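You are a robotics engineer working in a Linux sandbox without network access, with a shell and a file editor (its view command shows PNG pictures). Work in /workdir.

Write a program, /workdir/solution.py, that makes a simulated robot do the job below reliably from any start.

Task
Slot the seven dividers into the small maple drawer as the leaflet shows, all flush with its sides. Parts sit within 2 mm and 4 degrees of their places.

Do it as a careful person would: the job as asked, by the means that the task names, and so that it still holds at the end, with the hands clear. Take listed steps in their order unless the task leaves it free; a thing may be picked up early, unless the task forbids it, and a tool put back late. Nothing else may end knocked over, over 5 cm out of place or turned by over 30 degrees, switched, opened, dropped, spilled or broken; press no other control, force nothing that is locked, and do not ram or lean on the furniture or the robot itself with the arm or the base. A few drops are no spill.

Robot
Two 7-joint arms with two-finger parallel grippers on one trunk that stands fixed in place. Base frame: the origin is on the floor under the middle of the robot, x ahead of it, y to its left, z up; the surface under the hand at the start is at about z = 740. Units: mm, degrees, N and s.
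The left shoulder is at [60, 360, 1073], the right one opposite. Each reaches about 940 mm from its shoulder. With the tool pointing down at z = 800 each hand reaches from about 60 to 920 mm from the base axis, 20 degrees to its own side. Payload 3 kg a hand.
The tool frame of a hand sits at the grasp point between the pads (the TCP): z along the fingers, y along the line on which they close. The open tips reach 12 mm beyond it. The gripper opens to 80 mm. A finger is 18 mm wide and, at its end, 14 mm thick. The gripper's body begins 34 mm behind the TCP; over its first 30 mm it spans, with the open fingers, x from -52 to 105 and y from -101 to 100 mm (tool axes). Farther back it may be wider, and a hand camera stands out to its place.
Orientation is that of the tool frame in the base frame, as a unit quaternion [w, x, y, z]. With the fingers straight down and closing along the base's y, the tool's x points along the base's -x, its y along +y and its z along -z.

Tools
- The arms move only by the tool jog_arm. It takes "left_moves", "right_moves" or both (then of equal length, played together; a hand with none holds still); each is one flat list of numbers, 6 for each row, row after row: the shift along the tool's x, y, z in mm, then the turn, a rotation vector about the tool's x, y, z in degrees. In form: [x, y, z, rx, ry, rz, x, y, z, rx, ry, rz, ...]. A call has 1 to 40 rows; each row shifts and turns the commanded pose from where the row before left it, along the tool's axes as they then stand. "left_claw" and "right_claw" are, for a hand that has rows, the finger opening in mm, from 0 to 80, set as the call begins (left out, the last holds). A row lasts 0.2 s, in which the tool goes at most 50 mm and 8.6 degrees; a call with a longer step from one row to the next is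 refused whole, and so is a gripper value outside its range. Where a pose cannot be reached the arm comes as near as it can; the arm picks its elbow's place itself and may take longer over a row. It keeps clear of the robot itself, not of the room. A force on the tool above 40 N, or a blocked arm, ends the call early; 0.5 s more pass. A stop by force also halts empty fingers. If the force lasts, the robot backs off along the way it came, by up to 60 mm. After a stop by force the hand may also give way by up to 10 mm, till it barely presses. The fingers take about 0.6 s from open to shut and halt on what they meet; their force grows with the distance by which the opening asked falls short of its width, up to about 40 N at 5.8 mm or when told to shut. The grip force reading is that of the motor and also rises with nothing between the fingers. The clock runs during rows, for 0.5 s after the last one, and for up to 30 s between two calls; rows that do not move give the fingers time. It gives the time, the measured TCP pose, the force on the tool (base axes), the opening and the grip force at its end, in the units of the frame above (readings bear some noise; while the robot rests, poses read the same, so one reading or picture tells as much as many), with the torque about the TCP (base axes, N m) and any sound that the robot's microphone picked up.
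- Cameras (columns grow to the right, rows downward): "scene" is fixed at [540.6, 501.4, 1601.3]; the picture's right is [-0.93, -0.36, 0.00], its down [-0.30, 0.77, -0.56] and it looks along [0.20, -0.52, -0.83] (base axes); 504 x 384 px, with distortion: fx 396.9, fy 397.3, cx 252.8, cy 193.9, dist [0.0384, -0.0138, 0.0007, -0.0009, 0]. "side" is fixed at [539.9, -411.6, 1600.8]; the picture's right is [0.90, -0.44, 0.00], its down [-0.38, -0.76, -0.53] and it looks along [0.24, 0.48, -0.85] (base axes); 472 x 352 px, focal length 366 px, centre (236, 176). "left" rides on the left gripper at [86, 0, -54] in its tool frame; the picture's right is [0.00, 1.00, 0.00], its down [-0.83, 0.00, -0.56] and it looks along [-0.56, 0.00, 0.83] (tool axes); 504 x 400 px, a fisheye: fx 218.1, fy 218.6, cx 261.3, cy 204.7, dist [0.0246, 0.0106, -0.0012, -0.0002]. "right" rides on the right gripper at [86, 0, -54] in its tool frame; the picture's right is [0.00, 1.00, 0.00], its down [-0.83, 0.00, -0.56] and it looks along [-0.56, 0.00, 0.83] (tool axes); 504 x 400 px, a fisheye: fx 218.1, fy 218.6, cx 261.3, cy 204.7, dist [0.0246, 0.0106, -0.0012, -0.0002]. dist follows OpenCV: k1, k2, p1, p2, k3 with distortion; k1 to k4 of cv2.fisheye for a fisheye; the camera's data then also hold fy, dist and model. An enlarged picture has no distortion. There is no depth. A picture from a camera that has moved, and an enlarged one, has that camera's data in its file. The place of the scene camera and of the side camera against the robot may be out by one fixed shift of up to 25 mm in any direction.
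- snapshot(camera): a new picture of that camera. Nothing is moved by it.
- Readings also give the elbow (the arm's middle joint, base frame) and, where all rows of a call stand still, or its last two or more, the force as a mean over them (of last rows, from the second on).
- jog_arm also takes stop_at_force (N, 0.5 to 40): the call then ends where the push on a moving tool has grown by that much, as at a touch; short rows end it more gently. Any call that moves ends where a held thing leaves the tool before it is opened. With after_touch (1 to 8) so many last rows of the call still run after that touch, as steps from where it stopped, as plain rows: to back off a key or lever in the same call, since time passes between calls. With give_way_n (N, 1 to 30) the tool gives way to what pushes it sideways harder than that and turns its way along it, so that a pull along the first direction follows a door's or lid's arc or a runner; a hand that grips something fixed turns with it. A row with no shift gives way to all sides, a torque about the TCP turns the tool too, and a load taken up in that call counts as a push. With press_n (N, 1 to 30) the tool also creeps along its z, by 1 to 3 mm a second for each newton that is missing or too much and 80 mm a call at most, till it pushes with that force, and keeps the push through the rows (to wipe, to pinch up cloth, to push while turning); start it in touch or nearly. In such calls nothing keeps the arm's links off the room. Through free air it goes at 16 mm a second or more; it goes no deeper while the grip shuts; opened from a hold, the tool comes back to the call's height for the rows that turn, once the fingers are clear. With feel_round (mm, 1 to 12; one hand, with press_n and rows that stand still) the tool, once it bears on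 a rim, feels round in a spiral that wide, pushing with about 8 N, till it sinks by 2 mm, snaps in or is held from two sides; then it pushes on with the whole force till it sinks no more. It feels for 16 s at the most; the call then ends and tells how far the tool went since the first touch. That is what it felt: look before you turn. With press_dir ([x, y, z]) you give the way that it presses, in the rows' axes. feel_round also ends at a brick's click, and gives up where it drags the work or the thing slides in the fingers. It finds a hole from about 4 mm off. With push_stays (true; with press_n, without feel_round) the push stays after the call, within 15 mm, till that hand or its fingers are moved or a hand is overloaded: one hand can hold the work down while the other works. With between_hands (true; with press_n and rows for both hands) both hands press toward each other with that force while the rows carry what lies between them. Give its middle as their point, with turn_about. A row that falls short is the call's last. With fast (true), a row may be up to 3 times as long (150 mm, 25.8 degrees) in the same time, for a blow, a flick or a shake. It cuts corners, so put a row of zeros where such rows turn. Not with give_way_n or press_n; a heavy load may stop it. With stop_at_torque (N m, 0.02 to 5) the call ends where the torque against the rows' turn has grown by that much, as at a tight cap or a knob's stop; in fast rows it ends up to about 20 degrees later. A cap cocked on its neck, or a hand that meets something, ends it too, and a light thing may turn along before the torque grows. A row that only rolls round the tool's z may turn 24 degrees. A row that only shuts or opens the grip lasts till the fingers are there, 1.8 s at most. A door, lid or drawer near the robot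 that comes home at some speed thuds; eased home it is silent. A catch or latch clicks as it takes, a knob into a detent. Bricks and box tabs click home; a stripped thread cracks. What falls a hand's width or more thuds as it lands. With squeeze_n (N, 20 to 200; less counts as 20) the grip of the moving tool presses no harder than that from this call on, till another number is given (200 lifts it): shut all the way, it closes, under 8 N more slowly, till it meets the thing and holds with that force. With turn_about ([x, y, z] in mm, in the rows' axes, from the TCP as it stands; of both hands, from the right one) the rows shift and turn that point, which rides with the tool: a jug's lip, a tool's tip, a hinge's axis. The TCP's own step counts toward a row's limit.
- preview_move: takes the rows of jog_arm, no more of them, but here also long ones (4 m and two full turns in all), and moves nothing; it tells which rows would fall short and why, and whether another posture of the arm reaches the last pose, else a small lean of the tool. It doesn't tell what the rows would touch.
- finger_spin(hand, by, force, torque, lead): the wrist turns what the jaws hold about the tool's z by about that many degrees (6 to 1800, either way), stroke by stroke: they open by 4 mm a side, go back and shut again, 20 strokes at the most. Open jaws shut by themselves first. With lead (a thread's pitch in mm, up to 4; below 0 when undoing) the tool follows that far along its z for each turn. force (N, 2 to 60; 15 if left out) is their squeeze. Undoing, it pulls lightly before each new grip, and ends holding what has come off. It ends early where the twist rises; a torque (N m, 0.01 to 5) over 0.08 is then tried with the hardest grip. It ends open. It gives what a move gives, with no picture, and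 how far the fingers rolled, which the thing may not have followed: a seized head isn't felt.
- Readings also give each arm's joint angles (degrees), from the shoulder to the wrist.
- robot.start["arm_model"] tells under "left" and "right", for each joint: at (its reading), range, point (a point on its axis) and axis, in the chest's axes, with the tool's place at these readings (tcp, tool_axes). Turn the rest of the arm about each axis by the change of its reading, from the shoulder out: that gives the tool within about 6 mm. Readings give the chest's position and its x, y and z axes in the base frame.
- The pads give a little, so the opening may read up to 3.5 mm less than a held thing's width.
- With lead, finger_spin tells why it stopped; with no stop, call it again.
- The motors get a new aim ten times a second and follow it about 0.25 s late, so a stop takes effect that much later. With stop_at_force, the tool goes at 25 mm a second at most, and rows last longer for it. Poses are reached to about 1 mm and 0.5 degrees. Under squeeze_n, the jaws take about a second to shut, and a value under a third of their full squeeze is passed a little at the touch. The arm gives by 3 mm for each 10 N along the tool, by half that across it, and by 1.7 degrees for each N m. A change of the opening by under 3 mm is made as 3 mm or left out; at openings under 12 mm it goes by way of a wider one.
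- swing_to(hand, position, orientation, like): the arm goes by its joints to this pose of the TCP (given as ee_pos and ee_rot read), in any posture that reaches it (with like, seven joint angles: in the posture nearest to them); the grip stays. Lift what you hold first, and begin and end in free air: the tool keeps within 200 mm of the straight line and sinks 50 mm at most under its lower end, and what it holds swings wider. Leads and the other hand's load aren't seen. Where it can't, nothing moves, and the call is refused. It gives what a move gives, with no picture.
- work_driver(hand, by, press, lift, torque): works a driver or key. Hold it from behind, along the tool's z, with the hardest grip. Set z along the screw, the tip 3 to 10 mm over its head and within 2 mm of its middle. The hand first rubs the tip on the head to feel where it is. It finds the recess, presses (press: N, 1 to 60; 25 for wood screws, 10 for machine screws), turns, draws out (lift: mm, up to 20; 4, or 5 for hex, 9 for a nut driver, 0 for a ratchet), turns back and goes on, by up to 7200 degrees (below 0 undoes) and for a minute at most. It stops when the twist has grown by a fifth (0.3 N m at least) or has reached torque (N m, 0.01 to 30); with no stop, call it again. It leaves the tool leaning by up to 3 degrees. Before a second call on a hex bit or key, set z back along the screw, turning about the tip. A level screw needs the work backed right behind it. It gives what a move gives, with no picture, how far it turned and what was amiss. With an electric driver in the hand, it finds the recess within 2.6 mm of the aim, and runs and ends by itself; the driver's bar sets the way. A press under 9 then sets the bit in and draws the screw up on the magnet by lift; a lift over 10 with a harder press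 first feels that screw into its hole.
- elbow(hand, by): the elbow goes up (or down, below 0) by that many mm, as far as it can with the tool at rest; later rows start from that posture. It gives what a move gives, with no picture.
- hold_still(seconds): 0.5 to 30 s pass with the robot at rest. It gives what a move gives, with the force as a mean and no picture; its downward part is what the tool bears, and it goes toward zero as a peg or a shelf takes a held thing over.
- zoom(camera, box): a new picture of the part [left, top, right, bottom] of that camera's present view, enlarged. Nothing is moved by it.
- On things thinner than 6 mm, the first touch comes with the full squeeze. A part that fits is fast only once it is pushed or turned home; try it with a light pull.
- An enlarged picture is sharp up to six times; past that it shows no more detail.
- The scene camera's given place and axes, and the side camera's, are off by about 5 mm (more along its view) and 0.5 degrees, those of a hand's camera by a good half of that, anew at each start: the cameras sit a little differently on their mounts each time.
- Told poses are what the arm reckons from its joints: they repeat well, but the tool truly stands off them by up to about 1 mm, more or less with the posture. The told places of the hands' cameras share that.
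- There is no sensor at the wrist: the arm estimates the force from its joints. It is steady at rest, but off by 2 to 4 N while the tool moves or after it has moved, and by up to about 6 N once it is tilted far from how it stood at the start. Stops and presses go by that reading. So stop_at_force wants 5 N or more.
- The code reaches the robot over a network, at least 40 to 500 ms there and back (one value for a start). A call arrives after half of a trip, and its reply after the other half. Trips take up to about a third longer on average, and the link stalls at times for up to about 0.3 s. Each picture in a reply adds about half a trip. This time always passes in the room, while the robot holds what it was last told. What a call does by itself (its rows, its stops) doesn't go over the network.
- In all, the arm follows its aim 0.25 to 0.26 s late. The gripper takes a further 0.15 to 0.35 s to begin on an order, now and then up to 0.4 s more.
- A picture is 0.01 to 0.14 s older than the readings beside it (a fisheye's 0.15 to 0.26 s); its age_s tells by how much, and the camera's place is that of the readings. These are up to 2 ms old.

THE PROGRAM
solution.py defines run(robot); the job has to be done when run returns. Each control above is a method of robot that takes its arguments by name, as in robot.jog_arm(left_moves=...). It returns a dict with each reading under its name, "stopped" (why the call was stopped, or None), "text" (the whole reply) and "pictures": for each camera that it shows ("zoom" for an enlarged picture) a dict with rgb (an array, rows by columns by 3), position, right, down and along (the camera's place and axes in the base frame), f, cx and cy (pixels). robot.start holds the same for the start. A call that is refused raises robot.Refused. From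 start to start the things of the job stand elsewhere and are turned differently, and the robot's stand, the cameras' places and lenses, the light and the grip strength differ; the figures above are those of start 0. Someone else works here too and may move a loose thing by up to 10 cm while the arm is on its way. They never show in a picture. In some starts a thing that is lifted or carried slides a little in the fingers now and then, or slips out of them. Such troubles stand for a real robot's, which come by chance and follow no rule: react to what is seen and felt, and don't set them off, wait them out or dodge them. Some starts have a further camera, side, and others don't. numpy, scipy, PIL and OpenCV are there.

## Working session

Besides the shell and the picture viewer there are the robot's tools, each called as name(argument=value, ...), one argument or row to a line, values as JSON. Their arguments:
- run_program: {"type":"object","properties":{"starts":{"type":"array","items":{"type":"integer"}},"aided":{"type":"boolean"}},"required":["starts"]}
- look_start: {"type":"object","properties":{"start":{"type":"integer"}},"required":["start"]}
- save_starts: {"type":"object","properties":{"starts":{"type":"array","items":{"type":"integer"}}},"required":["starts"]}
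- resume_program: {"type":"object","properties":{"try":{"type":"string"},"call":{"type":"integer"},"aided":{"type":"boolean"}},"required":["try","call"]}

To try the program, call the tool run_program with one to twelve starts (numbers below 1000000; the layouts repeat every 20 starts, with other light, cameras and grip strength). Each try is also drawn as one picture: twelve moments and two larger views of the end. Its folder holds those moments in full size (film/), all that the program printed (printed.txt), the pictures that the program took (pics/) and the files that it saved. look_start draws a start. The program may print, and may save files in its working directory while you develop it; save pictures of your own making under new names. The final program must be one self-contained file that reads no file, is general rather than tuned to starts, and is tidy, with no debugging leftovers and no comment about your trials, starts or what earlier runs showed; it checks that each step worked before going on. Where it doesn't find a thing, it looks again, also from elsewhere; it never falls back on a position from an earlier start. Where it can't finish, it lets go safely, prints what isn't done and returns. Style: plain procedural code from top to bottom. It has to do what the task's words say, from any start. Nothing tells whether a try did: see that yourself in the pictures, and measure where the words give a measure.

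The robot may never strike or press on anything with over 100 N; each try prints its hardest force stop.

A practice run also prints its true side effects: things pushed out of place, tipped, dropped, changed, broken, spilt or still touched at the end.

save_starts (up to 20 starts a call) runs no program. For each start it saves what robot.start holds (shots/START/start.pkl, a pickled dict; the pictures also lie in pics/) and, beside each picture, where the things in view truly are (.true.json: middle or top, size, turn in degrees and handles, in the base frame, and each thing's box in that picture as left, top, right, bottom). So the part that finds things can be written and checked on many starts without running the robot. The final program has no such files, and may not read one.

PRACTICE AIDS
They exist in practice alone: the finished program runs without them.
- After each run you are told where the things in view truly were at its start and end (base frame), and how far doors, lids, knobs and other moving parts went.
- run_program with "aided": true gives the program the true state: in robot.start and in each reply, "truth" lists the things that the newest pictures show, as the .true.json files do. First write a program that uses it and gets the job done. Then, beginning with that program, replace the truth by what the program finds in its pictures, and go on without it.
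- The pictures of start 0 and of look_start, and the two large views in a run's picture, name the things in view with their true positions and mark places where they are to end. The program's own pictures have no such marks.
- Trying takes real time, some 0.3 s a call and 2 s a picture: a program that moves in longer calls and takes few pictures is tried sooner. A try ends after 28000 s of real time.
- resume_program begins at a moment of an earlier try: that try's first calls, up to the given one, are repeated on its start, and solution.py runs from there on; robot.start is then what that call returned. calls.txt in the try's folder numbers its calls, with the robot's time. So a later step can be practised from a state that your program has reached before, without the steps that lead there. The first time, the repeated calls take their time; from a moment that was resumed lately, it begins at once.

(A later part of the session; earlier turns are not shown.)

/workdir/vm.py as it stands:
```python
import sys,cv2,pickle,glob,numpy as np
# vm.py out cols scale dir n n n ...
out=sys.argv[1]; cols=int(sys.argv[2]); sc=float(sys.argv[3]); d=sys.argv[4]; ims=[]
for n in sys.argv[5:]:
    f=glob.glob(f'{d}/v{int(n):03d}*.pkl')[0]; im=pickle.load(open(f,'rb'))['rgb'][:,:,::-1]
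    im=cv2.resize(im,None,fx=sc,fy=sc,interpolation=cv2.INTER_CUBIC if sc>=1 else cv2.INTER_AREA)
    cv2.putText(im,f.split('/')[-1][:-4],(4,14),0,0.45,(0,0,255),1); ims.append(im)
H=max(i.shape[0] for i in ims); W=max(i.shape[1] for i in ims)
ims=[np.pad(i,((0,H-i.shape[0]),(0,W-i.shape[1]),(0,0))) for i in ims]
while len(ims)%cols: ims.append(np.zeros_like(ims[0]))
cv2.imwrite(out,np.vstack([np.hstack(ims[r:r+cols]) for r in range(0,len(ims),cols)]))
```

```bash
cd /workdir && ls runs/010_start19 && cat runs/010_start19/printed.txt
```

```text
calls.txt
film
film.png
pics
printed.txt
solution.py
v001.pkl
v002.pkl
v003.pkl
v004.pkl
v005.pkl
v006.pkl
v007.pkl
v008.pkl
v009.pkl
v010.pkl
v011.pkl
v012.pkl
v013.pkl
v014.pkl
v015.pkl
v016.pkl
v017.pkl
v018.pkl
v019.pkl
v020.pkl
v021.pkl
v022.pkl
v023.pkl
v024.pkl
v025.pkl
v026.pkl
v027.pkl
v028.pkl
v029.pkl
v030.pkl
v031.pkl
v032.pkl
v033.pkl
v034.pkl
v035.pkl
v036.pkl
v037.pkl
v038.pkl
v039.pkl
v040.pkl
v041.pkl
v042.pkl
v043.pkl
v044.pkl
v045.pkl
v046.pkl
v047.pkl
v048.pkl
v049.pkl
v050.pkl
v051.pkl
v052.pkl
v053.pkl
v054.pkl
v055.pkl
v056.pkl
v057.pkl
v058.pkl
v059.pkl
v060.pkl
v061.pkl
v062.pkl
v063.pkl
v064.pkl
v065.pkl
v066.pkl
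v067.pkl
v068.pkl
v069.pkl
v070.pkl
v071.pkl
v072.pkl
v073.pkl
v074.pkl
v075.pkl
v076.pkl
v077.pkl
v078.pkl
v079.pkl
v080.pkl
v081.pkl
v082.pkl
v083.pkl
v084.pkl
v085.pkl
v086.pkl
v087.pkl
v088.pkl
v089.pkl
v090.pkl
v091.pkl
v092.pkl
v093.pkl
v094.pkl
v095.pkl
v096.pkl
v097.pkl
v098.pkl
v099.pkl
v100.pkl
v101.pkl
v102.pkl
v103.pkl
v104.pkl
   v1 sight 0.72/1118 [618.01  -6.3  806.03   1.57]
   v2 sight 0.86/955 [616.77  -6.3  803.3    1.42]
   v3 sight 0.81/1126 [620.09  -6.66 809.22   1.42]
   v4 sight 0.82/1047 [626.09  -2.24 807.38   1.47]
   v5 sight 0.81/1141 [619.9  -15.43 807.58   1.5 ]
calibrate left [-2.49  2.22  7.13 -0.28 -0.19  0.04] (array([624.72,  -9.69, 803.29,   1.31]), np.float64(0.8))
   v6 t=29.9 left seen board 0.65/601 searched d [-46.45  -4.15   0.92  -6.88] at [578.27 256.16 801.2   -6.88] !! MOVED
   v7 sight 0.77/1135 [623.87  -9.99 801.3    1.38]
   v8 sight 0.81/974 [625.41  -9.9  801.71   1.62]
   v9 sight 0.84/1135 [623.86  -9.93 801.34   1.48]
   v10 sight 0.86/1074 [624.3  -10.08 800.99   1.39]
   v11 sight 0.78/1165 [624.77  -9.71 801.88   1.44]
calibrate right [ 0.12 -0.29 -1.72 -0.4  -0.03 -0.19] (array([624.49,  -9.95, 803.33,   1.61]), np.float64(0.8))
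   v12 t=62.6 right seen board 0.73/673 searched d [-29.64  15.07   1.11   0.11] at [ 594.85 -264.88  801.44    0.11] !! MOVED
== t=66.5 left ('cross up', (0, -55, 0)) -> (51.0, 0, 90) turn 0 pull 0 cpu 13
   v13 t=70.3 left seen board 0.80/405 d [-0.14  0.25  0.65  0.02] at [578.16 256.43 801.85  -6.85]
   v14 standing cross up 0.82/254 [ 0.35  0.13 -0.26  0.14 -0.03  0.06]
   taken 8.8 20.6 [-0.37  0.    5.33  0.    0.22  0.  ]
   v16 t=84.6 x 1.8 y [-0.6  1.5] z [27.4 35.7] F [-0.2  0.3 -0.8] | grip [-0.17  0.24  5.34 -0.3  -0.04] m 0.89 s 0.53 | drawer 0.86/921 d [ 0.65  0.36  0.04 -0.26] | miss [-0.2  0.7 -0.2  0.1  0.  -0.3]
   v17 t=95.1 x 0.3 y [0.3 0.6] z [-2.   1.3] F [ 2.4 -0.5  0.5] | grip [-0.14  0.15  5.34  0.5  -0.08] m 0.89 s 0.54 | drawer 0.85/765 d [-0.1  -0.18  0.1   0.04] | miss [-1.   0.4 -1.2 -0.2  0.2 -0.1]
   v19 t=100.2 x 1.1 y [0.2 0.1] z [28.7 35.4] F [ 0.   1.4 -1.6] | grip [-0.14  0.25  5.35  0.52 -0.05] m 0.89 s 0.55 | drawer 0.85/922 d [-0.22  0.18 -0.06  0.01] | miss [-0.  -0.2 -0.5 -0.1  0.   0. ]
   v20 t=110.9 x -0.5 y [ 0.6 -1. ] z [-1.  -0.6] F [3.5 1.  0.7] | grip [-0.04  0.18  5.37  1.87 -0.2 ] m 0.84 s 0.57 | drawer 0.84/757 d [0.3  0.02 0.17 0.01] | miss [-0.6  0.2 -0.8 -0.1  0.3  0.4]
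   v22 t=116.0 x 1.1 y [0.8 0. ] z [28.8 35.1] F [-0.6 -0.2  0.2] | grip [ 0.08  0.23  5.37  1.72 -0.2 ] m 0.87 s 0.54 | drawer 0.86/909 d [-0.05  0.09 -0.15 -0.02] | miss [-0.   0.2 -0.3 -0.   0.2  0.2]
   v23 t=126.6 x -0.4 y [0.8 0.4] z [-1.3  0.1] F [ 1.6 -0.   1.3] | grip [ 0.02  0.14  5.38  2.8  -0.09] m 0.96 s 0.60 | drawer 0.84/751 d [-0.03  0.07  0.51  0.02] | miss [-0.7  0.7 -1.4  0.1  0.3  0.2]
   v25 t=131.9 x 1.4 y [0.7 0.6] z [28.9 35.7] F [ 0.8 -0.8 -0.6] | grip [ 0.2   0.26  5.38  2.72 -0.03] m 0.93 s 0.56 | drawer 0.85/888 d [-0.11  0.15 -0.32 -0.01] | miss [-0.2  0.2 -0.4  0.  -0.   0.1]
   v26 t=142.4 x -0.7 y [ 0.9 -0.7] z [-0.5 -0.7] F [3.2 0.8 2.1] | grip [ 0.42  0.15  5.37  4.22 -0.2 ] m 0.89 s 0.60 | drawer 0.85/743 d [ 0.18 -0.2  -0.01  0.03] | miss [-0.7  0.3 -0.8 -0.1  0.3  0.2]
   v28 t=147.5 x 1.4 y [-0.   1.2] z [28.4 35.2] F [-0.9  1.6 -1.2] | grip [ 0.54  0.21  5.34  4.11 -0.19] m 0.94 s 0.58 | drawer 0.84/866 d [-0.15  0.03 -0.14 -0.04] | miss [-0.3  0.1 -0.2 -0.2  0.1 -0.3]
   v29 t=158.1 x 0.2 y [-0.2 -0.5] z [-5.4  1.9] F [ 0.   0.1 -1.8] | grip [ 0.01  0.19  5.38  3.97 -0.02] m 0.91 s 0.58 | drawer 0.85/717 d [0.36 0.12 0.03 0.04] | miss [-0.1  0.1  0.2  0.  -0.   0.1]
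   v30 t=166.5 x 1.6 y [ 0.5 -0.2] z [-8.7 -0.7] F [-4.5 -0.3  1.1] | grip [-0.17  0.16  5.37  2.32 -0.12] m 0.92 s 0.62 | drawer 0.84/710 d [0.46 0.64 0.2  0.05] | miss [ 0.8  0.8 -1.2  0.1 -0.4 -0.1]
   v32 t=171.9 x 1.0 y [1.1 0. ] z [26.9 35.3] F [-0.6 -0.5 -0.8] | grip [-0.12  0.25  5.37  2.1  -0.16] m 0.89 s 0.57 | drawer 0.86/894 d [ 0.08 -0.18 -0.18 -0.01] | miss [ 0.1  0.4  0.3  0.1 -0.2  0.2]
   v33 t=182.5 x -0.7 y [ 1.  -0.1] z [-0.7 -0.6] F [ 2.1  1.  -0.8] | grip [-0.04  0.16  5.38  3.67 -0.14] m 0.91 s 0.58 | drawer 0.86/746 d [-0.06  0.2  -0.16  0.02] | miss [-0.3  0.3 -0.7 -0.1  0.1  0.3]
   v35 t=187.6 x 0.7 y [ 0.2 -0.3] z [27.2 34.9] F [ 0.7 -0.7 -2.4] | grip [ 0.11  0.21  5.37  3.5  -0.15] m 0.93 s 0.59 | drawer 0.86/876 d [-0.04  0.07  0.25 -0.01] | miss [ 0.5 -0.2 -0.  -0.1 -0.   0.1]
   v36 t=198.3 x 0.1 y [-0.4 -0.7] z [-5.2  2.8] F [ 1.1  0.4 -2.2] | grip [-0.27  0.16  5.36  3.55 -0.12] m 0.87 s 0.58 | drawer 0.85/725 d [ 0.3  -0.3  -0.17 -0.05] | miss [-0.3 -0.2 -0.1  0.  -0.4  0.1]
   v37 t=206.6 x 1.0 y [-0.2 -0.7] z [-6.4 -5.1] F [-2.1  0.1 -1.4] | grip [-0.29  0.11  5.35  2.98 -0.06] m 0.90 s 0.55 | drawer 0.84/707 d [ 0.22  0.98 -0.09  0.16] | miss [ 0.5 -0.1  0.  -0.   0.2 -0.1]
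   v38 t=213.5 x 0.1 y [-0.   0.1] z [-55.2 -54.8] F [-1.3 -2.1  3. ] | grip [-0.54  0.15  5.34  2.96 -0.04] m 0.89 s 0.71 | drawer 0.87/389 d [ 0.08  0.26  0.35 -0.06] | miss [-0.2  0.2 -2.3  0.3 -0.1 -0. ]
   v39 t=219.1 left seen drawer 0.86/986 d [ 0.23 -0.23 -0.43 -0.02] at [626.56  -7.82 803.26   1.52]
== t=219.1 left ('long', (0, 0, 0)) -> (0, 45.0, 0) turn 0 pull 0 cpu 29
   v40 t=224.6 left seen board 0.85/261 d [-0.04 -0.11 -0.5   0.01] at [578.11 256.33 801.35  -6.85]
   v41 standing long 0.94/256 [ 0.1   0.09  0.21 -0.01 -0.05  0.06]
   taken 8.8 21.2 [0.42 0.   6.06 0.   0.12 0.  ]
   v43 t=237.8 x 1.9 y [ 0.5 -1.1] z [26.5 34.8] F [-0.8  0.3 -0.6] | grip [ 0.5   0.22  6.07 -0.21 -0.12] m 0.90 s 0.57 | drawer 0.81/876 d [-0.43 -0.04  0.21  0.04] | miss [-0.  -0.4  0.4  0.1  0.   0.1]
   v44 t=248.1 x 0.8 y [0.5 0.1] z [-5.8  2.3] F [ 0.2  0.4 -0.8] | grip [ 0.41  0.16  6.1  -0.31 -0.18] m 0.90 s 0.60 | drawer 0.76/693 d [-0.2  -0.05  0.19  0.01] | miss [-0.1  0.3  0.  -0.1 -0.2 -0.1]
   v45 t=256.4 x 0.4 y [ 0.3 -0. ] z [-7.6 -4.6] F [-1.3  0.6 -0.1] | grip [ 0.22  0.12  6.15 -0.79 -0.28] m 0.90 s 0.62 | drawer 0.78/680 d [ 0.09 -0.02  0.2   0.04] | miss [-0.   0.1  0.2 -0.1 -0.3 -0.1]
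   v46 t=267.4 x 0.7 y [-0.4  0.1] z [-55.6 -54.8] F [0.  0.8 3.2] | grip [ 0.23  0.11  6.16 -0.74 -0.25] m 0.99 s 0.70 | drawer 0.82/433 d [-0.22  0.14 -0.1  -0.04] | miss [-0.4  0.  -1.7  0.1 -0.2 -0.1]
   v47 t=273.0 left seen drawer 0.81/950 d [ 0.1  -0.04  0.01  0.02] at [625.9   -7.84 803.77   1.6 ]
== t=278.3 right ('long', (0, 0, 0)) -> (0, -45.0, 0) turn 0 pull 0 cpu 32
   v48 t=282.0 right seen board 0.81/430 d [ 0.22  0.24 -0.09 -0.03] at [ 595.07 -264.64  801.35    0.08]
   v49 standing long 0.88/246 [-0.21  0.1   0.36  0.1  -0.03  0.05]
   taken 8.8 21.1 [-0.34  0.    6.21  0.   -0.04  0.  ]
   v51 t=295.3 x 1.8 y [ 1.3 -0.3] z [27.2 35.1] F [ 0.6  3.5 -1.2] | grip [ 0.02  0.57  6.22 -0.35  0.02] m 0.95 s 0.56 | drawer 0.80/1037 d [-0.13 -0.16 -0.16  0.25] | miss [-0.1 -0.2  0.4  0.  -0.   0.2]
   v52 t=305.7 x 0.7 y [0.2 0.8] z [-5.4  1.1] F [1.  1.9 0.2] | grip [-0.19  0.48  6.23 -0.09  0.03] m 0.91 s 0.60 | drawer 0.86/842 d [-0.1   0.03 -0.02 -0.04] | miss [-0.5  0.6  0.7  0.  -0.2 -0.1]
   v53 t=314.1 x 0.6 y [0.1 0. ] z [-6.8 -5.9] F [-1.5  2.4  1.3] | grip [-0.27  0.43  6.23 -0.25 -0.06] m 0.92 s 0.62 | drawer 0.84/838 d [-0.19  0.01 -0.04  0.02] | miss [-0.2  0.1  0.6 -0.1 -0.2 -0.2]
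   v54 t=325.2 x 0.4 y [-0.6  0. ] z [-55.2 -54.9] F [-1.   2.6  6.2] | grip [-0.3   0.47  6.24 -0.19  0.01] m 0.96 s 0.77 | drawer 0.77/502 d [ 0.3   0.2   0.17 -0.11] | miss [-0.6 -0.1 -2.2  0.2  0.   0. ]
   v55 t=330.8 right seen drawer 0.83/1072 d [-0.14 -0.2  -0.21  0.13] at [625.65  -7.98 803.51   1.85]
== t=330.8 right ('cross down', (0, 55, 0)) -> (-51.0, 0, 90) turn 0 pull 0 cpu 36
   v56 t=334.9 right seen board 0.83/314 d [ 0.16 -0.12 -0.14  0.04] at [ 595.23 -264.76  801.21    0.11]
   v57 standing cross down 0.86/215 [ 0.04  0.14  0.39 -0.33 -0.01  0.04]
   taken 8.8 20.8 [-0.33  0.    5.73  0.    0.    0.  ]
   v59 t=349.4 x 1.1 y [0.6 0.3] z [29.1 33.3] F [2.7 0.3 0.6] | grip [0.12 0.59 5.73 0.61 0.15] m 0.89 s 0.54 | drawer 0.81/1295 d [ 0.28 -0.31  0.15 -0.01] | miss [ 0.1 -0.3  0.2 -0.1 -0.   0.2]
   v60 t=359.9 x -0.6 y [-0.  -0.7] z [-5.4  2.7] F [2.6 0.5 1.2] | grip [-1.35  0.43  6.54  0.19 -0.07] m 0.89 s 0.68 !! SLID | drawer 0.80/1094 d [ 0.1  -0.29  0.09 -0.  ] | miss [ 0.1 -0.3  0.5 -0.1  0.  -0. ]
   v61 t=368.3 x -0.3 y [-0.1  0.3] z [-5.8 -5.2] F [ 3.2 -0.8 -1.3] | grip [-1.54  0.42  6.49  0.1  -0.2 ] m 0.85 s 0.69 | drawer 0.80/1098 d [-0.32  0.26  0.26  0.05] | miss [ 0.1  0.3 -0.6 -0.1 -0.2 -0.2]
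   v62 t=379.7 x -0.5 y [-0.3 -0.2] z [-54.7 -54.6] F [2.  3.7 6.6] | grip [-1.69  0.44  6.45 -0.1  -0.26] m 0.99 s 0.81 | drawer 0.78/621 d [ 0.13  0.3  -0.1  -0.05] | miss [-0.  -0.2 -2.3 -0.   0.1 -0. ]
   v63 t=385.7 right seen drawer 0.83/1359 d [ 0.06 -0.27 -0.13 -0.02] at [625.9   -8.28 803.77   1.82]
== t=391.0 left ('short', (-60, 55, 0)) -> (0, 82.25, 90) turn 0 pull 0 cpu 40
   v64 t=394.3 left seen board 0.71/244 d [ 0.27 -0.21 -0.75 -0.2 ] at [578.36 256.09 800.6   -7.05]
   v65 standing short 0.84/92 [-0.17  0.16  0.68  0.22 -0.03  0.25]
   taken 8.5 21.3 [-0.24  0.    6.32  0.   -0.31  0.  ]
   v67 t=409.1 x 1.4 y [-0.6 -0. ] z [28.4 34.5] F [-0.4  0.7 -0.1] | grip [0.34 0.28 6.33 0.2  0.07] m 0.92 s 0.56 | drawer 0.81/1118 d [ 0.31  0.44  0.02 -0.22] | miss [-0.1 -0.1  0.1 -0.1  0.  -0.2]
   v68 t=419.1 x -1.5 y [0.1 0.3] z [-3.1  0.2] F [ 2.3 -0.8 -0.2] | grip [0.74 0.19 6.29 3.06 0.1 ] m 0.76 s 0.60 | drawer 0.77/932 d [ 0.02  0.14  0.19 -0.03] | miss [-0.6  0.5 -0.4  0.1  0.  -0.1]
   v69 t=427.2 x 2.8 y [-0.2 -0.2] z [-6.7 -1.1] F [-2.1  1.4 -2.2] | grip [-0.55  0.24  8.07 -2.11  0.13] m 0.91 s 0.62 !! SLID | drawer 0.79/935 d [-0.02 -0.29 -0.29 -0.03] | miss [ 0.3 -0.3  0.2 -0.1  0.  -0. ]
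   v71 t=432.3 x -0.7 y [0.2 0. ] z [27.5 31.6] F [ 1.  -0.5 -0. ] | grip [-0.03  0.31  6.56 -0.1   0.04] m 0.92 s 0.57 !! SLID | drawer 0.82/1084 d [-0.06 -0.21  0.08  0.02] | miss [-0.2 -0.   0.3  0.   0.2  0. ]
   v72 t=442.4 x 0.1 y [0.4 0.4] z [-5.  1.] F [-0.3  2.2 -1. ] | grip [-0.08  0.2   6.55  0.69  0.11] m 0.83 s 0.57 | drawer 0.76/918 d [ 0.16  0.29 -0.02  0.02] | miss [-0.4  0.5  0.4 -0.1 -0.  -0. ]
   v73 t=450.5 x 0.5 y [-0.2  0. ] z [-6.2 -5.4] F [-0.2 -0.7 -1.6] | grip [-0.49  0.22  6.52 -0.6   0.08] m 0.85 s 0.64 | drawer 0.80/941 d [ 0.04 -0.15  0.08 -0.03] | miss [ 0.   0.  -0.  -0.   0.  -0.2]
   v74 t=457.1 x 1.1 y [-0.   0.2] z [-55.6 -54.3] F [ 0.2 -1.5  4.5] | grip [-0.73  0.18  6.5  -1.94  0.01] m 0.51 s 0.38 | drawer 0.83/472 d [-0.18 -0.09  0.29 -0.  ] | miss [-0.3 -0.1 -2.2 -0.2  0.1 -0.3]
   v75 t=462.4 left seen drawer 0.77/1141 d [ 0.11  0.29 -0.34 -0.02] at [626.27  -7.85 803.79   1.53]
== t=467.5 right ('short', (60, -55, 0)) -> (0, -82.25, 90) turn 0 pull 0 cpu 44
   v76 t=471.2 right seen board 0.77/175 d [-0.14 -0.32 -0.34 -0.02] at [ 595.09 -265.09  800.87    0.09]
   v77 standing short 0.80/90 [-0.22  0.31  0.59 -0.06 -0.01  0.03]
   taken 8.5 20.9 [0.27 0.   6.36 0.   0.08 0.  ]
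   v79 t=485.8 x 1.8 y [0.5 0.3] z [27.9 34.8] F [ 2.3  0.2 -1.3] | grip [0.8  0.57 6.35 0.16 0.22] m 0.92 s 0.50 | drawer 0.86/1127 d [-0.12 -0.28 -0.11  0.31] | miss [-0.  -0.3  0.3  0.1 -0.   0.1]
   v80 t=495.9 x 0.2 y [-0.  -0.4] z [-5.4  1.5] F [2.5 0.2 3.2] | grip [0.75 0.52 6.35 0.17 0.16] m 0.83 s 0.53 | drawer 0.82/956 d [-0.28 -0.22 -0.    0.09] | miss [ 0.2  0.1  0.4  0.1 -0.   0.2]
   v81 t=504.1 x -0.9 y [-0.  -0.3] z [-5.1 -5.9] F [3.7 3.2 1.9] | grip [0.47 0.5  6.38 0.19 0.09] m 0.80 s 0.61 | drawer 0.83/959 d [-0.    0.19  0.05 -0.03] | miss [ 0.3 -0.4 -0.2 -0.4  0.2  0.2]
   v82 t=510.6 x -0.2 y [ 0.  -0.3] z [-54.4 -52.9] F [2.6 1.4 6. ] | grip [-0.83  0.45  7.44 -1.31  0.07] m 0.56 s 0.37 !! SLID | drawer 0.82/460 d [-0.05  0.12  0.31  0.02] | miss [ 0.  -0.2 -2.6 -0.2  0.3  0.2]
   v83 t=517.9 x 0.5 y [-0.1 -0.2] z [-54.8 -53.2] F [1.5 4.5 8.4] | grip [-1.3   0.51  7.37 -2.64  0.04] m 0.52 s 0.35 | drawer 0.83/463 d [-0.1  -0.   -0.17 -0.06] | miss [ 0.4 -0.  -2.7 -0.1 -0.1  0.1]
   v84 t=525.1 !! FAIL x -0.1 y [-0.1 -0.2] z [-54.3 -54.1] F [2.  2.1 7.2] | grip [-1.3   0.51  7.37 -2.64  0.04] m 0.48 s 0.37 | drawer 0.83/463 d [-0.1  -0.   -0.17 -0.06] | miss [ 0.3 -0.1 -2.8  0.1 -0.1 -0. ]
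   v86 t=532.0 x 1.4 y [0.6 0.6] z [27.8 33.2] F [ 4.7 -0.8  1.7] | grip [ 0.58  0.61  6.38 -1.48  0.21] m 1.00 s 0.53 !! SLID | drawer 0.86/1118 d [ 0.48  0.22 -0.14  0.06] | miss [-0.1 -0.   0.2  0.1  0.1  0.1]
   v87 t=542.1 x -2.5 y [ 0.1 -0. ] z [-3.2 -0.8] F [2.1 0.6 1. ] | grip [1.01 0.51 6.32 2.06 0.24] m 0.74 s 0.51 | drawer 0.81/967 d [-0.1  -0.17 -0.02  0.08] | miss [-0.3 -0.   0.3 -0.1  0.2  0.1]
   v88 t=550.2 x 2.8 y [-0.1 -0.1] z [-6.9 -1. ] F [0.4 1.6 6. ] | grip [ 0.21  0.53  6.4  -3.17  0.21] m 0.81 s 0.53 | drawer 0.82/965 d [-0.05  0.09  0.1  -0.02] | miss [ 1.2 -0.  -1.7  0.1 -0.1 -0. ]
   v90 t=555.3 x -0.7 y [-0.2 -0.3] z [29.  34.1] F [2.6 0.8 0.1] | grip [ 0.43  0.62  6.38 -1.76  0.09] m 0.95 s 0.57 | drawer 0.87/1105 d [ 0.1  -0.13 -0.18 -0.02] | miss [ 0.4 -0.2  0.1  0.2 -0.  -0. ]
   v91 t=565.2 x -0.9 y [0.5 0.5] z [-6.2 -0.2] F [2.1 1.4 1.4] | grip [ 0.08  0.54  4.8  -0.84  0.15] m 0.82 s 0.44 !! SLID | drawer 0.80/977 d [-0.3   0.19 -0.04  0.  ] | miss [-0.1  0.9 -0.1 -0.1  0.   0. ]
   v92 t=573.4 x -0.8 y [-0.   0.3] z [-4.4 -4.3] F [2.6 1.4 0.3] | grip [-1.13  0.51  6.53 -1.45  0.18] m 0.85 s 0.58 !! SLID | drawer 0.83/975 d [ 0.08 -0.18  0.09 -0.09] | miss [ 0.3  0.1  0.3 -0.2  0.1 -0.1]
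   v93 t=580.1 x 1.1 y [-0.3 -0.3] z [-55.3 -53.5] F [2.2 4.8 8.8] | grip [-1.19  0.51  6.53 -3.23  0.15] m 0.52 s 0.32 | drawer 0.79/473 d [-0.29  0.29  0.36  0.08] | miss [ 0.  -0.2 -2.7 -0.2  0.3 -0.1]
   v94 t=587.5 x -1.3 y [-0.1  0.1] z [-53.9 -55.3] F [3.  1.  6.2] | grip [-1.2   0.42  6.54 -1.92  0.11] m 0.52 s 0.37 | drawer 0.81/479 d [-0.03  0.02 -0.02  0.03] | miss [ 0.2  0.2 -2.3  0.2 -0.1 -0.2]
   v95 t=592.9 right seen drawer 0.85/1102 d [ 0.4  -0.19 -0.13 -0.03] at [626.01  -7.91 803.89   1.95]
== t=592.9 right ('short', (-60, -55, 0)) -> (88.25, 0, 0) turn 0 pull 0 cpu 51
   v96 t=598.5 right seen board 0.71/242 d [ 0.18  0.4   0.14 -0.04] at [ 595.27 -264.69  801.01    0.05]
   v97 standing short 0.82/90 [-0.1   0.3   0.48  0.09 -0.    0.09]
   taken 8.5 21.5 [-0.48  0.    5.67  0.   -0.02  0.  ]
   v99 t=612.6 x 1.4 y [0.5 0.6] z [27.8 35.1] F [0.4 4.  1.2] | grip [-0.17  0.6   5.7  -0.23  0.24] m 0.95 s 0.56 | drawer 0.76/1033 d [ 0.3   0.02 -0.57 -0.04] | miss [-0.2 -0.   0.5 -0.  -0.1  0.1]
   v100 t=622.7 x 1.9 y [0.  0.2] z [-5.1  4.5] F [-0.9  1.5  2.6] | grip [-1.03  0.61  7.79 -2.61  0.3 ] m 0.85 s 0.53 !! SLID | drawer 0.81/950 d [-0.07  0.12 -0.13 -0.02] | miss [-0.5  0.2  1.1  0.1  0.3 -0.1]
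   v101 t=630.9 x -0.6 y [ 0.2 -0.1] z [-6.7 -7.9] F [0.3 2.3 2.2] | grip [-1.54  0.56  6.8  -2.21  0.27] m 0.83 s 0.54 !! SLID | drawer 0.78/1032 d [-0.04 -0.13  0.44  0.02] | miss [-0.4 -0.   0.2 -0.   0.2  0.2]
   v102 t=637.2 x -0.6 y [-0.2 -0.2] z [-53.4 -54. ] F [-6.3  2.4  9.4] | grip [-1.45  0.5   6.81 -1.73  0.29] m 0.71 s 0.46 | drawer 0.82/705 d [ 0.02  0.19 -0.37 -0.06] | miss [ 0.3 -0.  -3.1  0.1 -0.1  0. ]
   v103 t=644.6 x 0.1 y [ 0.  -0.1] z [-54.2 -54.1] F [-4.   1.4  6.8] | grip [-1.43  0.53  6.81 -1.79  0.28] m 0.79 s 0.47 | drawer 0.83/676 d [-0.12  0.1   0.   -0.  ] | miss [ 0.2 -0.1 -2.7 -0.1  0.   0. ]
   v104 t=650.0 right seen drawer 0.80/1148 d [ 0.19 -0.34  0.33 -0.01] at [626.29  -7.94 803.6    1.83]
```

View /workdir/runs/010_start19/film.png

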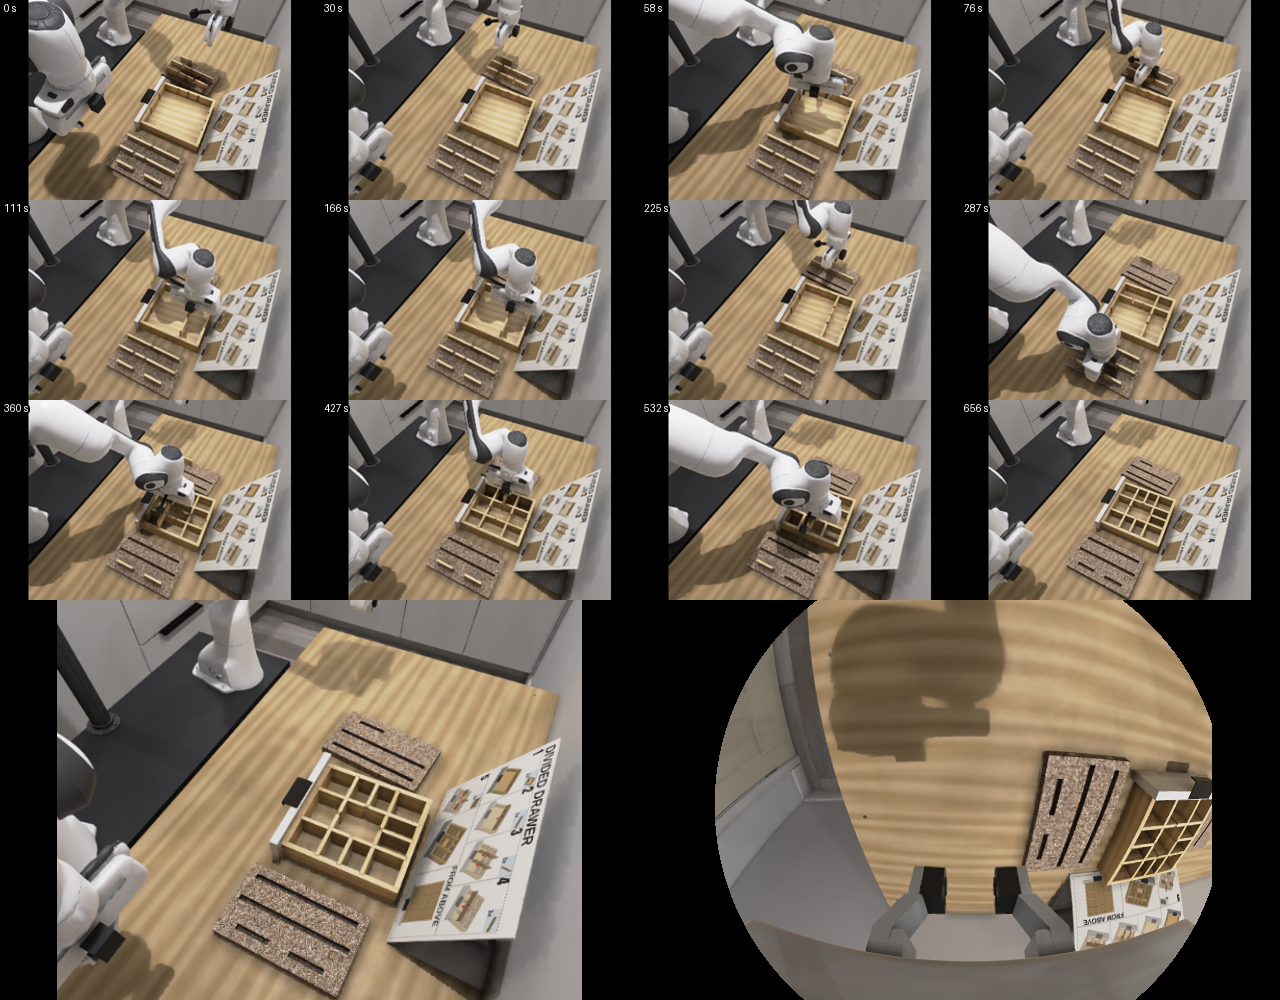

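```bash
cd /workdir && tail -5 runs/010_start19/calls.txt | cut -c1-300; ls runs/010_start19/pics | tail -8; ls runs/010_start19/film; ls src old; tail -75 runs/009_start19/solution.py; cat runs/009_start19/printed.txt | tail -40
```

```text
249 647.1 s jog_arm
250 648.3 s jog_arm
251 650.0 s jog_arm
252 650.3 s snapshot
253 655.5 s jog_arm
285_right.json
285_right.png
287_right.json
287_right.png
289_right.json
289_right.png
293_right.json
293_right.png
00_0s.png
01_30s.png
02_58s.png
03_76s.png
04_111s.png
05_166s.png
06_225s.png
07_287s.png
08_360s.png
09_427s.png
10_532s.png
11_656s.png
old:
off.py
src1

src:
a_geometry.py
b_vision.py
c_motion.py
d_find.py
dev.py
e_plan.py
f_work.py
x1.py
x2.py
x3.py
x4.py
x5.py
xr.py
def search_rack(job, side, views):
    parts = [("board", np.eye(4))] + [(kind, level((x, y, 0))) for kind, x, y in RACKS[side]]
    z = job["drawer"]["pose"][2, 3] - RIM_OVER_TABLE + RACK_OVER_TABLE
    middle = job["drawer"]["pose"][:2, 3] + (0, 300 * SIDE[side])
    tries = []
    for x, y, yaw in candidates(views, layers_of(parts, z), middle, 220, np.arange(-40, 41, 2.0), 2.5, 3):
        things = [{"kind": kind, "pose": level((x, y, z), yaw) @ pose, "rack": side} for kind, pose in parts]
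        fit([dict(v) for v in views], things + [job["drawer"]], [STANDING] * len(parts), WIDE[2:])
        tries.append(things)
    best = max(tries, key=lambda things: np.mean([t["match"] for t in things]))
    print(side, [(t["kind"], twist(t["pose"])[[0, 1, 2, 5]], round(t["match"], 2)) for t in best])
    return best


# ---- development only
import pickle as _pk
_take_view = take_view
_count = [0]
def take_view(job, hand, box=None, name=None):
    v = _take_view(job, hand, box); _count[0] += 1
    _pk.dump(v, open(f"v{_count[0]:03d}{'_'+name if name else ''}.pkl", "wb"))
    return v
np.set_printoptions(precision=2, suppress=True, linewidth=170)
def show(job, hand, tag=''):
    r = job['reply']
    print(f"{tag} t={r['t']} pos {reading(job,hand,'ee_pos')} rot {twist(tool_pose(job,hand)@DOWN)[3:]} F {np.array(r.get(hand+'_mean force', r[hand+'_contact_force']))} T {reading(job,hand,'ft_torque')} w {r[hand+'_grip_width']} g {r[hand+'_grip_force']} stop {r['stopped']}")
def new_job(robot):
    job = {"robot": robot, "reply": robot.start, "lens_fix": {h: np.eye(4) for h in HANDS}}
    job["mount"] = {h: inverse(tool_pose(job, h)) @ camera_pose(robot.start["pictures"][h]) for h in HANDS}
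    job['aim']={h:tool_pose(job,h) for h in HANDS}
    return job
def resume_job(robot):
    job={"robot":robot,"reply":robot.start,"table":740}
    job["mount"]={'left':frame((86.5,-.7,-54.7),(-26.85594,-26.78093,87.03945)),'right':frame((85.8,0,-53.4),(-26.8075,-26.81185,87.05902))}
    job["lens_fix"]={'left':frame((-3.11079,2.03399,6.80729),(-.2879,-.19996,.02123)),'right':frame((.26422,-.31789,-.51517),(-.39493,-.04915,-.17791))}
    job['drawer']={'kind':'drawer','pose':frame((624.59,-10.31,803.94),(-0.06,-0.14,1.4))}
    job['aim']={h:tool_pose(job,h) for h in HANDS}
    return job
def gaps(place,part):
    rel=inverse(place)@part['pose']; L=HALF_LENGTH[part['kind']]
    e=carry(rel,[[-L,0,-55],[L,0,-55]]); return f"x {e[:,0].mean():.2f} y {e[0,1]:.2f} {e[1,1]:.2f} z {e[0,2]:.2f} {e[1,2]:.2f} roll {twist(rel)[3]:.2f}"
def look(job,h,part,seat,tag,free=False):
    v=take_view(job,h,name=tag); V=[v]
    part['pose']=v['tool']@DOWN@part['inhand']
    fit(V,[job['drawer'],part],[RESTING],WIDE[2:])
    tries=[]
    for p in (-3,-1.5,0,1.5,3):
        t={'kind':part['kind'],'pose':v['tool']@DOWN@frame(turn=(0,p,0))@part['inhand']}
        fit(V,[t],[[.3,.3,.08,.02,2,.2]],FINE); tries.append(t)
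    best=max(tries,key=lambda t:t['match']); part.update(best)
    part['inhand']=inverse(v['tool']@DOWN)@part['pose']; place=job['drawer']['pose']@seat
    r=job['reply']; R=place[:3,:3].T; err=twist(inverse(job['aim'][h])@v['tool'])
    print(f"{tag:8s} t={r['t']} in {twist(part['inhand'])[[0,2,4]]} m {part['match']:.2f} | {gaps(place,part)} | F {R@reading(job,h,'contact_force')} T {R@reading(job,h,'ft_torque')} | err {err} | dr {twist(job['drawer']['pose'])[[0,1,5]]} {r['stopped']}")
    if free: job['aim'][h]=job['aim'][h]@frame(err[:3]*free,err[3:]*free)
    return place
def path(job,h,part,place,spots,**o):
    L=HALF_LENGTH[part['kind']]
    poses=[job['aim'][h]]+[place@level((x-L,ya,za),np.degrees((yb-ya)/2/L))@frame(turn=(0,np.degrees((za-zb)/2/L),0))@frame((L,0,55))@inverse(part['inhand'])@DOWN for x,ya,yb,za,zb in spots]
    return jog(job,h,[twist(inverse(a)@b).tolist() for a,b in zip(poses,poses[1:])],**o)
def run(robot):
    job=resume_job(robot); h='left'; seat=level((51,0,0),-90)
    part={'kind':'cross up','inhand':frame((-0.68,-0.46,5.7),(0,-.25,-.1))}
    place=look(job,h,part,seat,'hover')
    for z,g in ((12,.5),(5,.33),(12,.25)):
        path(job,h,part,place,[(0,0,0,z,z)]*3); place=look(job,h,part,seat,'free',g)
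    W=np.array([1,2,3,3,2,1,0,-1,-2,-3,-3,-2,-1,0,1,0])/3
    for k,(ex,ea,eb) in enumerate([(0,0,0),(0,0,0),(.4,.8,.8),(-.4,-.8,-.8),(.4,-.8,.8),(-.4,.8,-.8),(0,1.3,1.3),(0,-1.3,-1.3)]):
        path(job,h,part,place,[(0,0,0,6,6),(0,0,0,10,14),(1.5,0,0,6,14),(1.5,0,0,3,11),(1.5,0,0,3,11)])
        place=look(job,h,part,seat,f'try{k}',.2)
        S=[(1.5,0,0,z,z+8) for z in (1,-.5,-1.6)]+[(1.5,2.4*w,2.4*w,z,z+8) for w,z in zip(W,np.linspace(-1.7,-2.6,len(W)))]+[(1,0,0,z,z+8) for z in (-4,-5,-5,-5)]
        path(job,h,part,place,[(x+ex,a+ea,b+ea,za,zb) for x,a,b,za,zb in S])
        place=look(job,h,part,seat,f' A{k}')
        S=[(-.5,0,0,-5.5,z) for z in (3,1,-.5,-1.8)]+[(-.5,0,2.6*w,-5.5,z) for w,z in zip(W,np.linspace(-1.9,-2.8,len(W)))]+[(0,0,0,-6,z) for z in (-4.5,-6,-6,-6)]
        path(job,h,part,place,[(x+ex,a,b+eb,za,zb) for x,a,b,za,zb in S])
        place=look(job,h,part,seat,f' B{k}')
hover    t=74.6 in [-0.74  5.7  -0.23] m 0.90 | x 0.04 y 0.06 0.95 z 0.73 1.94 roll -0.09 | F [ 1.1  -0.13 -2.  ] T [-0.08  0.19  0.03] | err [-0.55  0.49 -0.15  0.05  0.14 -0.09] | dr [624.66 -10.11   1.38] None
free     t=76.5 in [-0.8   5.71 -0.21] m 0.85 | x 0.42 y -0.28 0.62 z 12.88 12.21 roll -0.32 | F [ 0.21  0.39 -0.1 ] T [-0.11  0.1  -0.06] | err [-0.66  0.28 -0.57  0.29  0.15 -0.22] | dr [624.5  -10.14   1.36] None
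free     t=78.3 in [-0.87  5.71 -0.21] m 0.84 | x 0.18 y -0.27 0.52 z 5.23 4.51 roll -0.31 | F [-0.49  0.31 -0.4 ] T [-0.09 -0.04  0.  ] | err [-0.26  0.47  0.15  0.31  0.16 -0.23] | dr [624.58 -10.04   1.39] None
free     t=80.1 in [-0.89  5.7  -0.18] m 0.88 | x 0.70 y 0.69 -0.47 z 11.17 12.13 roll -0.08 | F [-0.47  1.21  0.6 ] T [-0.2  -0.05 -0.07] | err [-0.59  0.33  0.46  0.11 -0.27  0.32] | dr [624.74 -10.1    1.37] None
try0     t=82.3 in [-0.84  5.73 -0.18] m 0.84 | x 1.14 y 0.66 -0.52 z 3.41 10.17 roll 0.05 | F [ 0.21  0.39 -0.4 ] T [-0.17 -0.04  0.06] | err [-0.12  0.03  0.05 -0.07  0.34  0.3 ] | dr [624.77 -10.25   1.36] None
 A0      t=88.1 in [-0.88  5.71  0.13] m 0.89 | x 1.66 y 0.59 0.15 z -4.82 2.27 roll 0.18 | F [ 0.   0.1 -0.1] T [-0.19 -0.03  0.1 ] | err [-0.78  0.33  0.65 -0.18 -0.07  0.09] | dr [624.86 -10.06   1.38] None
 B0      t=94.1 in [-0.86  5.71  0.17] m 0.90 | x 0.80 y 0.64 0.14 z -6.64 -6.32 roll 0.14 | F [-1.11 -0.37 -0.8 ] T [-0.12 -0.14  0.12] | err [-0.32  0.21  0.16 -0.13 -0.16  0.05] | dr [624.77  -9.77   1.47] None
try1     t=96.3 in [-0.75  5.72  0.08] m 0.91 | x 1.92 y 0.70 -0.04 z 3.12 10.63 roll 0.11 | F [0.01 0.5  0.5 ] T [-0.11 -0.05  0.05] | err [-0.2   0.09  0.28 -0.1   0.23  0.2 ] | dr [624.61  -9.5    1.46] None
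 A1      t=102.1 in [-0.8   5.71  0.5 ] m 0.88 | x 0.57 y 0.45 -0.06 z -5.64 1.64 roll 0.25 | F [-0.39  0.4  -2.5 ] T [-0.01 -0.04  0.02] | err [ 0.02  0.01  0.65 -0.25 -0.25  0.1 ] | dr [624.69  -9.62   1.46] None
 B1      t=108.2 in [-0.79  5.71  0.54] m 0.86 | x 0.50 y 0.55 0.05 z -6.88 -6.74 roll 0.07 | F [-0.61 -0.39 -2.1 ] T [-0.14 -0.07  0.1 ] | err [-0.07  0.39  1.02 -0.08 -0.06  0.04] | dr [624.81  -9.36   1.61] None
try2     t=110.4 in [-0.85  5.69  0.52] m 0.90 | x 1.73 y 0.08 -0.80 z 1.76 10.94 roll 0.12 | F [-1.21 -0.47 -0.7 ] T [-0.01 -0.09 -0.03] | err [-0.2  -0.28  0.51 -0.1  -0.3   0.22] | dr [625.01  -9.52   1.63] None
 A2      t=116.3 in [-0.83  5.68  1.24] m 0.93 | x 1.40 y 0.53 0.56 z -4.91 0.73 roll 0.06 | F [ 0.48 -0.71 -0.1 ] T [-0.04  0.01  0.04] | err [-0.16 -0.44  1.3  -0.07 -0.14 -0.04] | dr [624.8   -9.12   1.61] None
 B2      t=122.3 in [-0.9   5.66  0.91] m 0.90 | x 0.96 y 0.73 0.36 z -8.43 -5.92 roll 0.23 | F [-0.63 -0.89 -0.9 ] T [-0.07 -0.07  0.  ] | err [ 0.03 -0.21  0.91 -0.26 -0.25  0.09] | dr [624.74  -9.03   1.64] None
try3     t=124.5 in [-0.85  5.68  0.95] m 0.93 | x 1.08 y 0.18 0.02 z 1.49 10.26 roll 0.22 | F [-0.21 -0.3  -0.8 ] T [-0.12 -0.04  0.05] | err [ 0.28  0.15  1.13 -0.18 -0.23  0.07] | dr [624.96  -9.34   1.61] None
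 A3      t=130.3 in [-1.01  5.65  1.12] m 0.91 | x 0.57 y -0.28 -1.10 z -6.78 1.96 roll 0.08 | F [0.31 0.39 0.1 ] T [ 0.06  0.05 -0.08] | err [ 0.25  0.06  1.45 -0.08 -0.36  0.13] | dr [624.98  -9.12   1.63] None
 B3      t=136.4 in [-0.87  5.67  0.89] m 0.92 | x 0.50 y -0.06 -0.11 z -9.11 -5.86 roll 0.01 | F [ 0.55 -1.72 -1.3 ] T [ 0.15 -0.    0.04] | err [ 0.48 -0.09  1.41 -0.02 -0.57 -0.18] | dr [624.51  -8.73   1.73] None
try4     t=138.6 in [-0.73  5.7   1.  ] m 0.90 | x 1.15 y 0.18 0.13 z 1.47 10.67 roll -0.00 | F [ 1.17 -0.94 -0.8 ] T [ 0.02  0.07 -0.01] | err [ 0.6   0.2   1.06  0.04 -0.39  0.04] | dr [624.53  -8.82   1.72] None
 A4      t=144.4 in [-0.87  5.7   1.19] m 0.90 | x 1.16 y -0.30 -1.30 z -7.06 1.47 roll 0.01 | F [ 0.88 -0.73 -0.9 ] T [ 0.11  0.08 -0.01] | err [ 0.41 -0.01  1.74 -0.04 -0.34  0.14] | dr [624.57  -8.65   1.74] None
 B4      t=150.4 in [-0.99  5.7   0.59] m 0.92 | x 0.92 y 0.01 0.28 z -9.10 -4.90 roll 0.07 | F [ 0.63 -2.32 -1.59] T [-0.11  0.04 -0.16] | err [ 0.44 -0.36  1.07 -0.08 -0.41 -0.05] | dr [624.52  -8.55   1.75] None
try5     t=152.6 in [-0.99  5.69  0.5 ] m 0.97 | x 0.92 y -0.17 0.67 z 1.09 10.40 roll -0.17 | F [-1.12 -0.67 -1.4 ] T [-0.04 -0.13  0.04] | err [ 0.69  0.6   1.27  0.19 -0.23 -0.04] | dr [624.73  -8.69   1.74] None
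 A5      t=158.4 in [-1.1   5.65  0.47] m 0.91 | x 0.20 y 0.62 0.64 z -6.49 1.92 roll 0.14 | F [-0.62 -0.58 -1.3 ] T [-0.04 -0.06  0.23] | err [ 0.45 -0.39  1.22 -0.13 -0.08  0.16] | dr [624.57  -8.62   1.73] None
 B5      t=164.5 in [-1.16  5.61  0.02] m 0.88 | x 0.20 y 0.41 -0.33 z -8.93 -6.25 roll 0.23 | F [ 0.29 -0.21 -0.9 ] T [-0.12  0.1   0.08] | err [ 0.4   0.16  1.53 -0.23 -0.19 -0.09] | dr [624.49  -8.3    1.88] None
try6     t=166.7 in [-1.14  5.58  0.06] m 0.90 | x 1.42 y -0.34 0.29 z 1.64 10.54 roll 0.16 | F [-0.23 -0.9  -1.  ] T [-0.05  0.07  0.09] | err [ 0.61 -0.28  0.82 -0.14 -0.29 -0.13] | dr [624.35  -7.95   1.85] None
 A6      t=172.6 in [-1.15  5.54  0.17] m 0.88 | x 1.12 y 0.63 0.83 z -7.39 1.22 roll -0.04 | F [-0.92 -0.47 -0.5 ] T [-0.1  -0.04  0.12] | err [-0.17 -0.5   1.93  0.01 -0.21  0.01] | dr [624.42  -8.09   1.87] None
 B6      t=178.6 in [-1.18  5.52 -0.34] m 0.87 | x 0.65 y 0.60 0.44 z -9.05 -5.67 roll 0.14 | F [-1.93 -0.74  0.  ] T [-0.21 -0.17 -0.13] | err [ 0.27 -0.54  1.5  -0.1  -0.32  0.08] | dr [624.18  -7.94   1.9 ] None
try7     t=180.9 in [-0.93  5.57 -0.02] m 0.91 | x 1.39 y -0.57 -0.61 z 2.29 9.48 roll -0.05 | F [-1.22 -0.46 -1.3 ] T [ 0.01 -0.07  0.06] | err [ 0.19 -0.05  1.05  0.04 -0.12  0.01] | dr [624.64  -7.85   1.89] None
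 A7      t=186.7 in [-1.14  5.53 -0.08] m 0.88 | x 0.32 y -0.22 -1.05 z -7.46 1.89 roll 0.19 | F [ 0.42  0.58 -1.2 ] T [0.02 0.03 0.02] | err [ 0.63  0.33  1.68 -0.21 -0.26  0.14] | dr [624.48  -7.98   1.9 ] None
 B7      t=192.9 in [-1.23  5.5  -0.57] m 0.90 | x -0.01 y -0.26 -0.66 z -9.38 -5.86 roll 0.11 | F [ 0.52  0.48 -1.3 ] T [ 0.03 -0.07  0.09] | err [ 1.07  0.3   1.69 -0.09 -0.38 -0.06] | dr [624.62  -7.63   1.92] None
```

```bash
cd /workdir && python vm.py tmp/a.png 3 1.0 runs/010_start19 17 20 26 29 30 37 69 84 100
```

```text
(no output)
```

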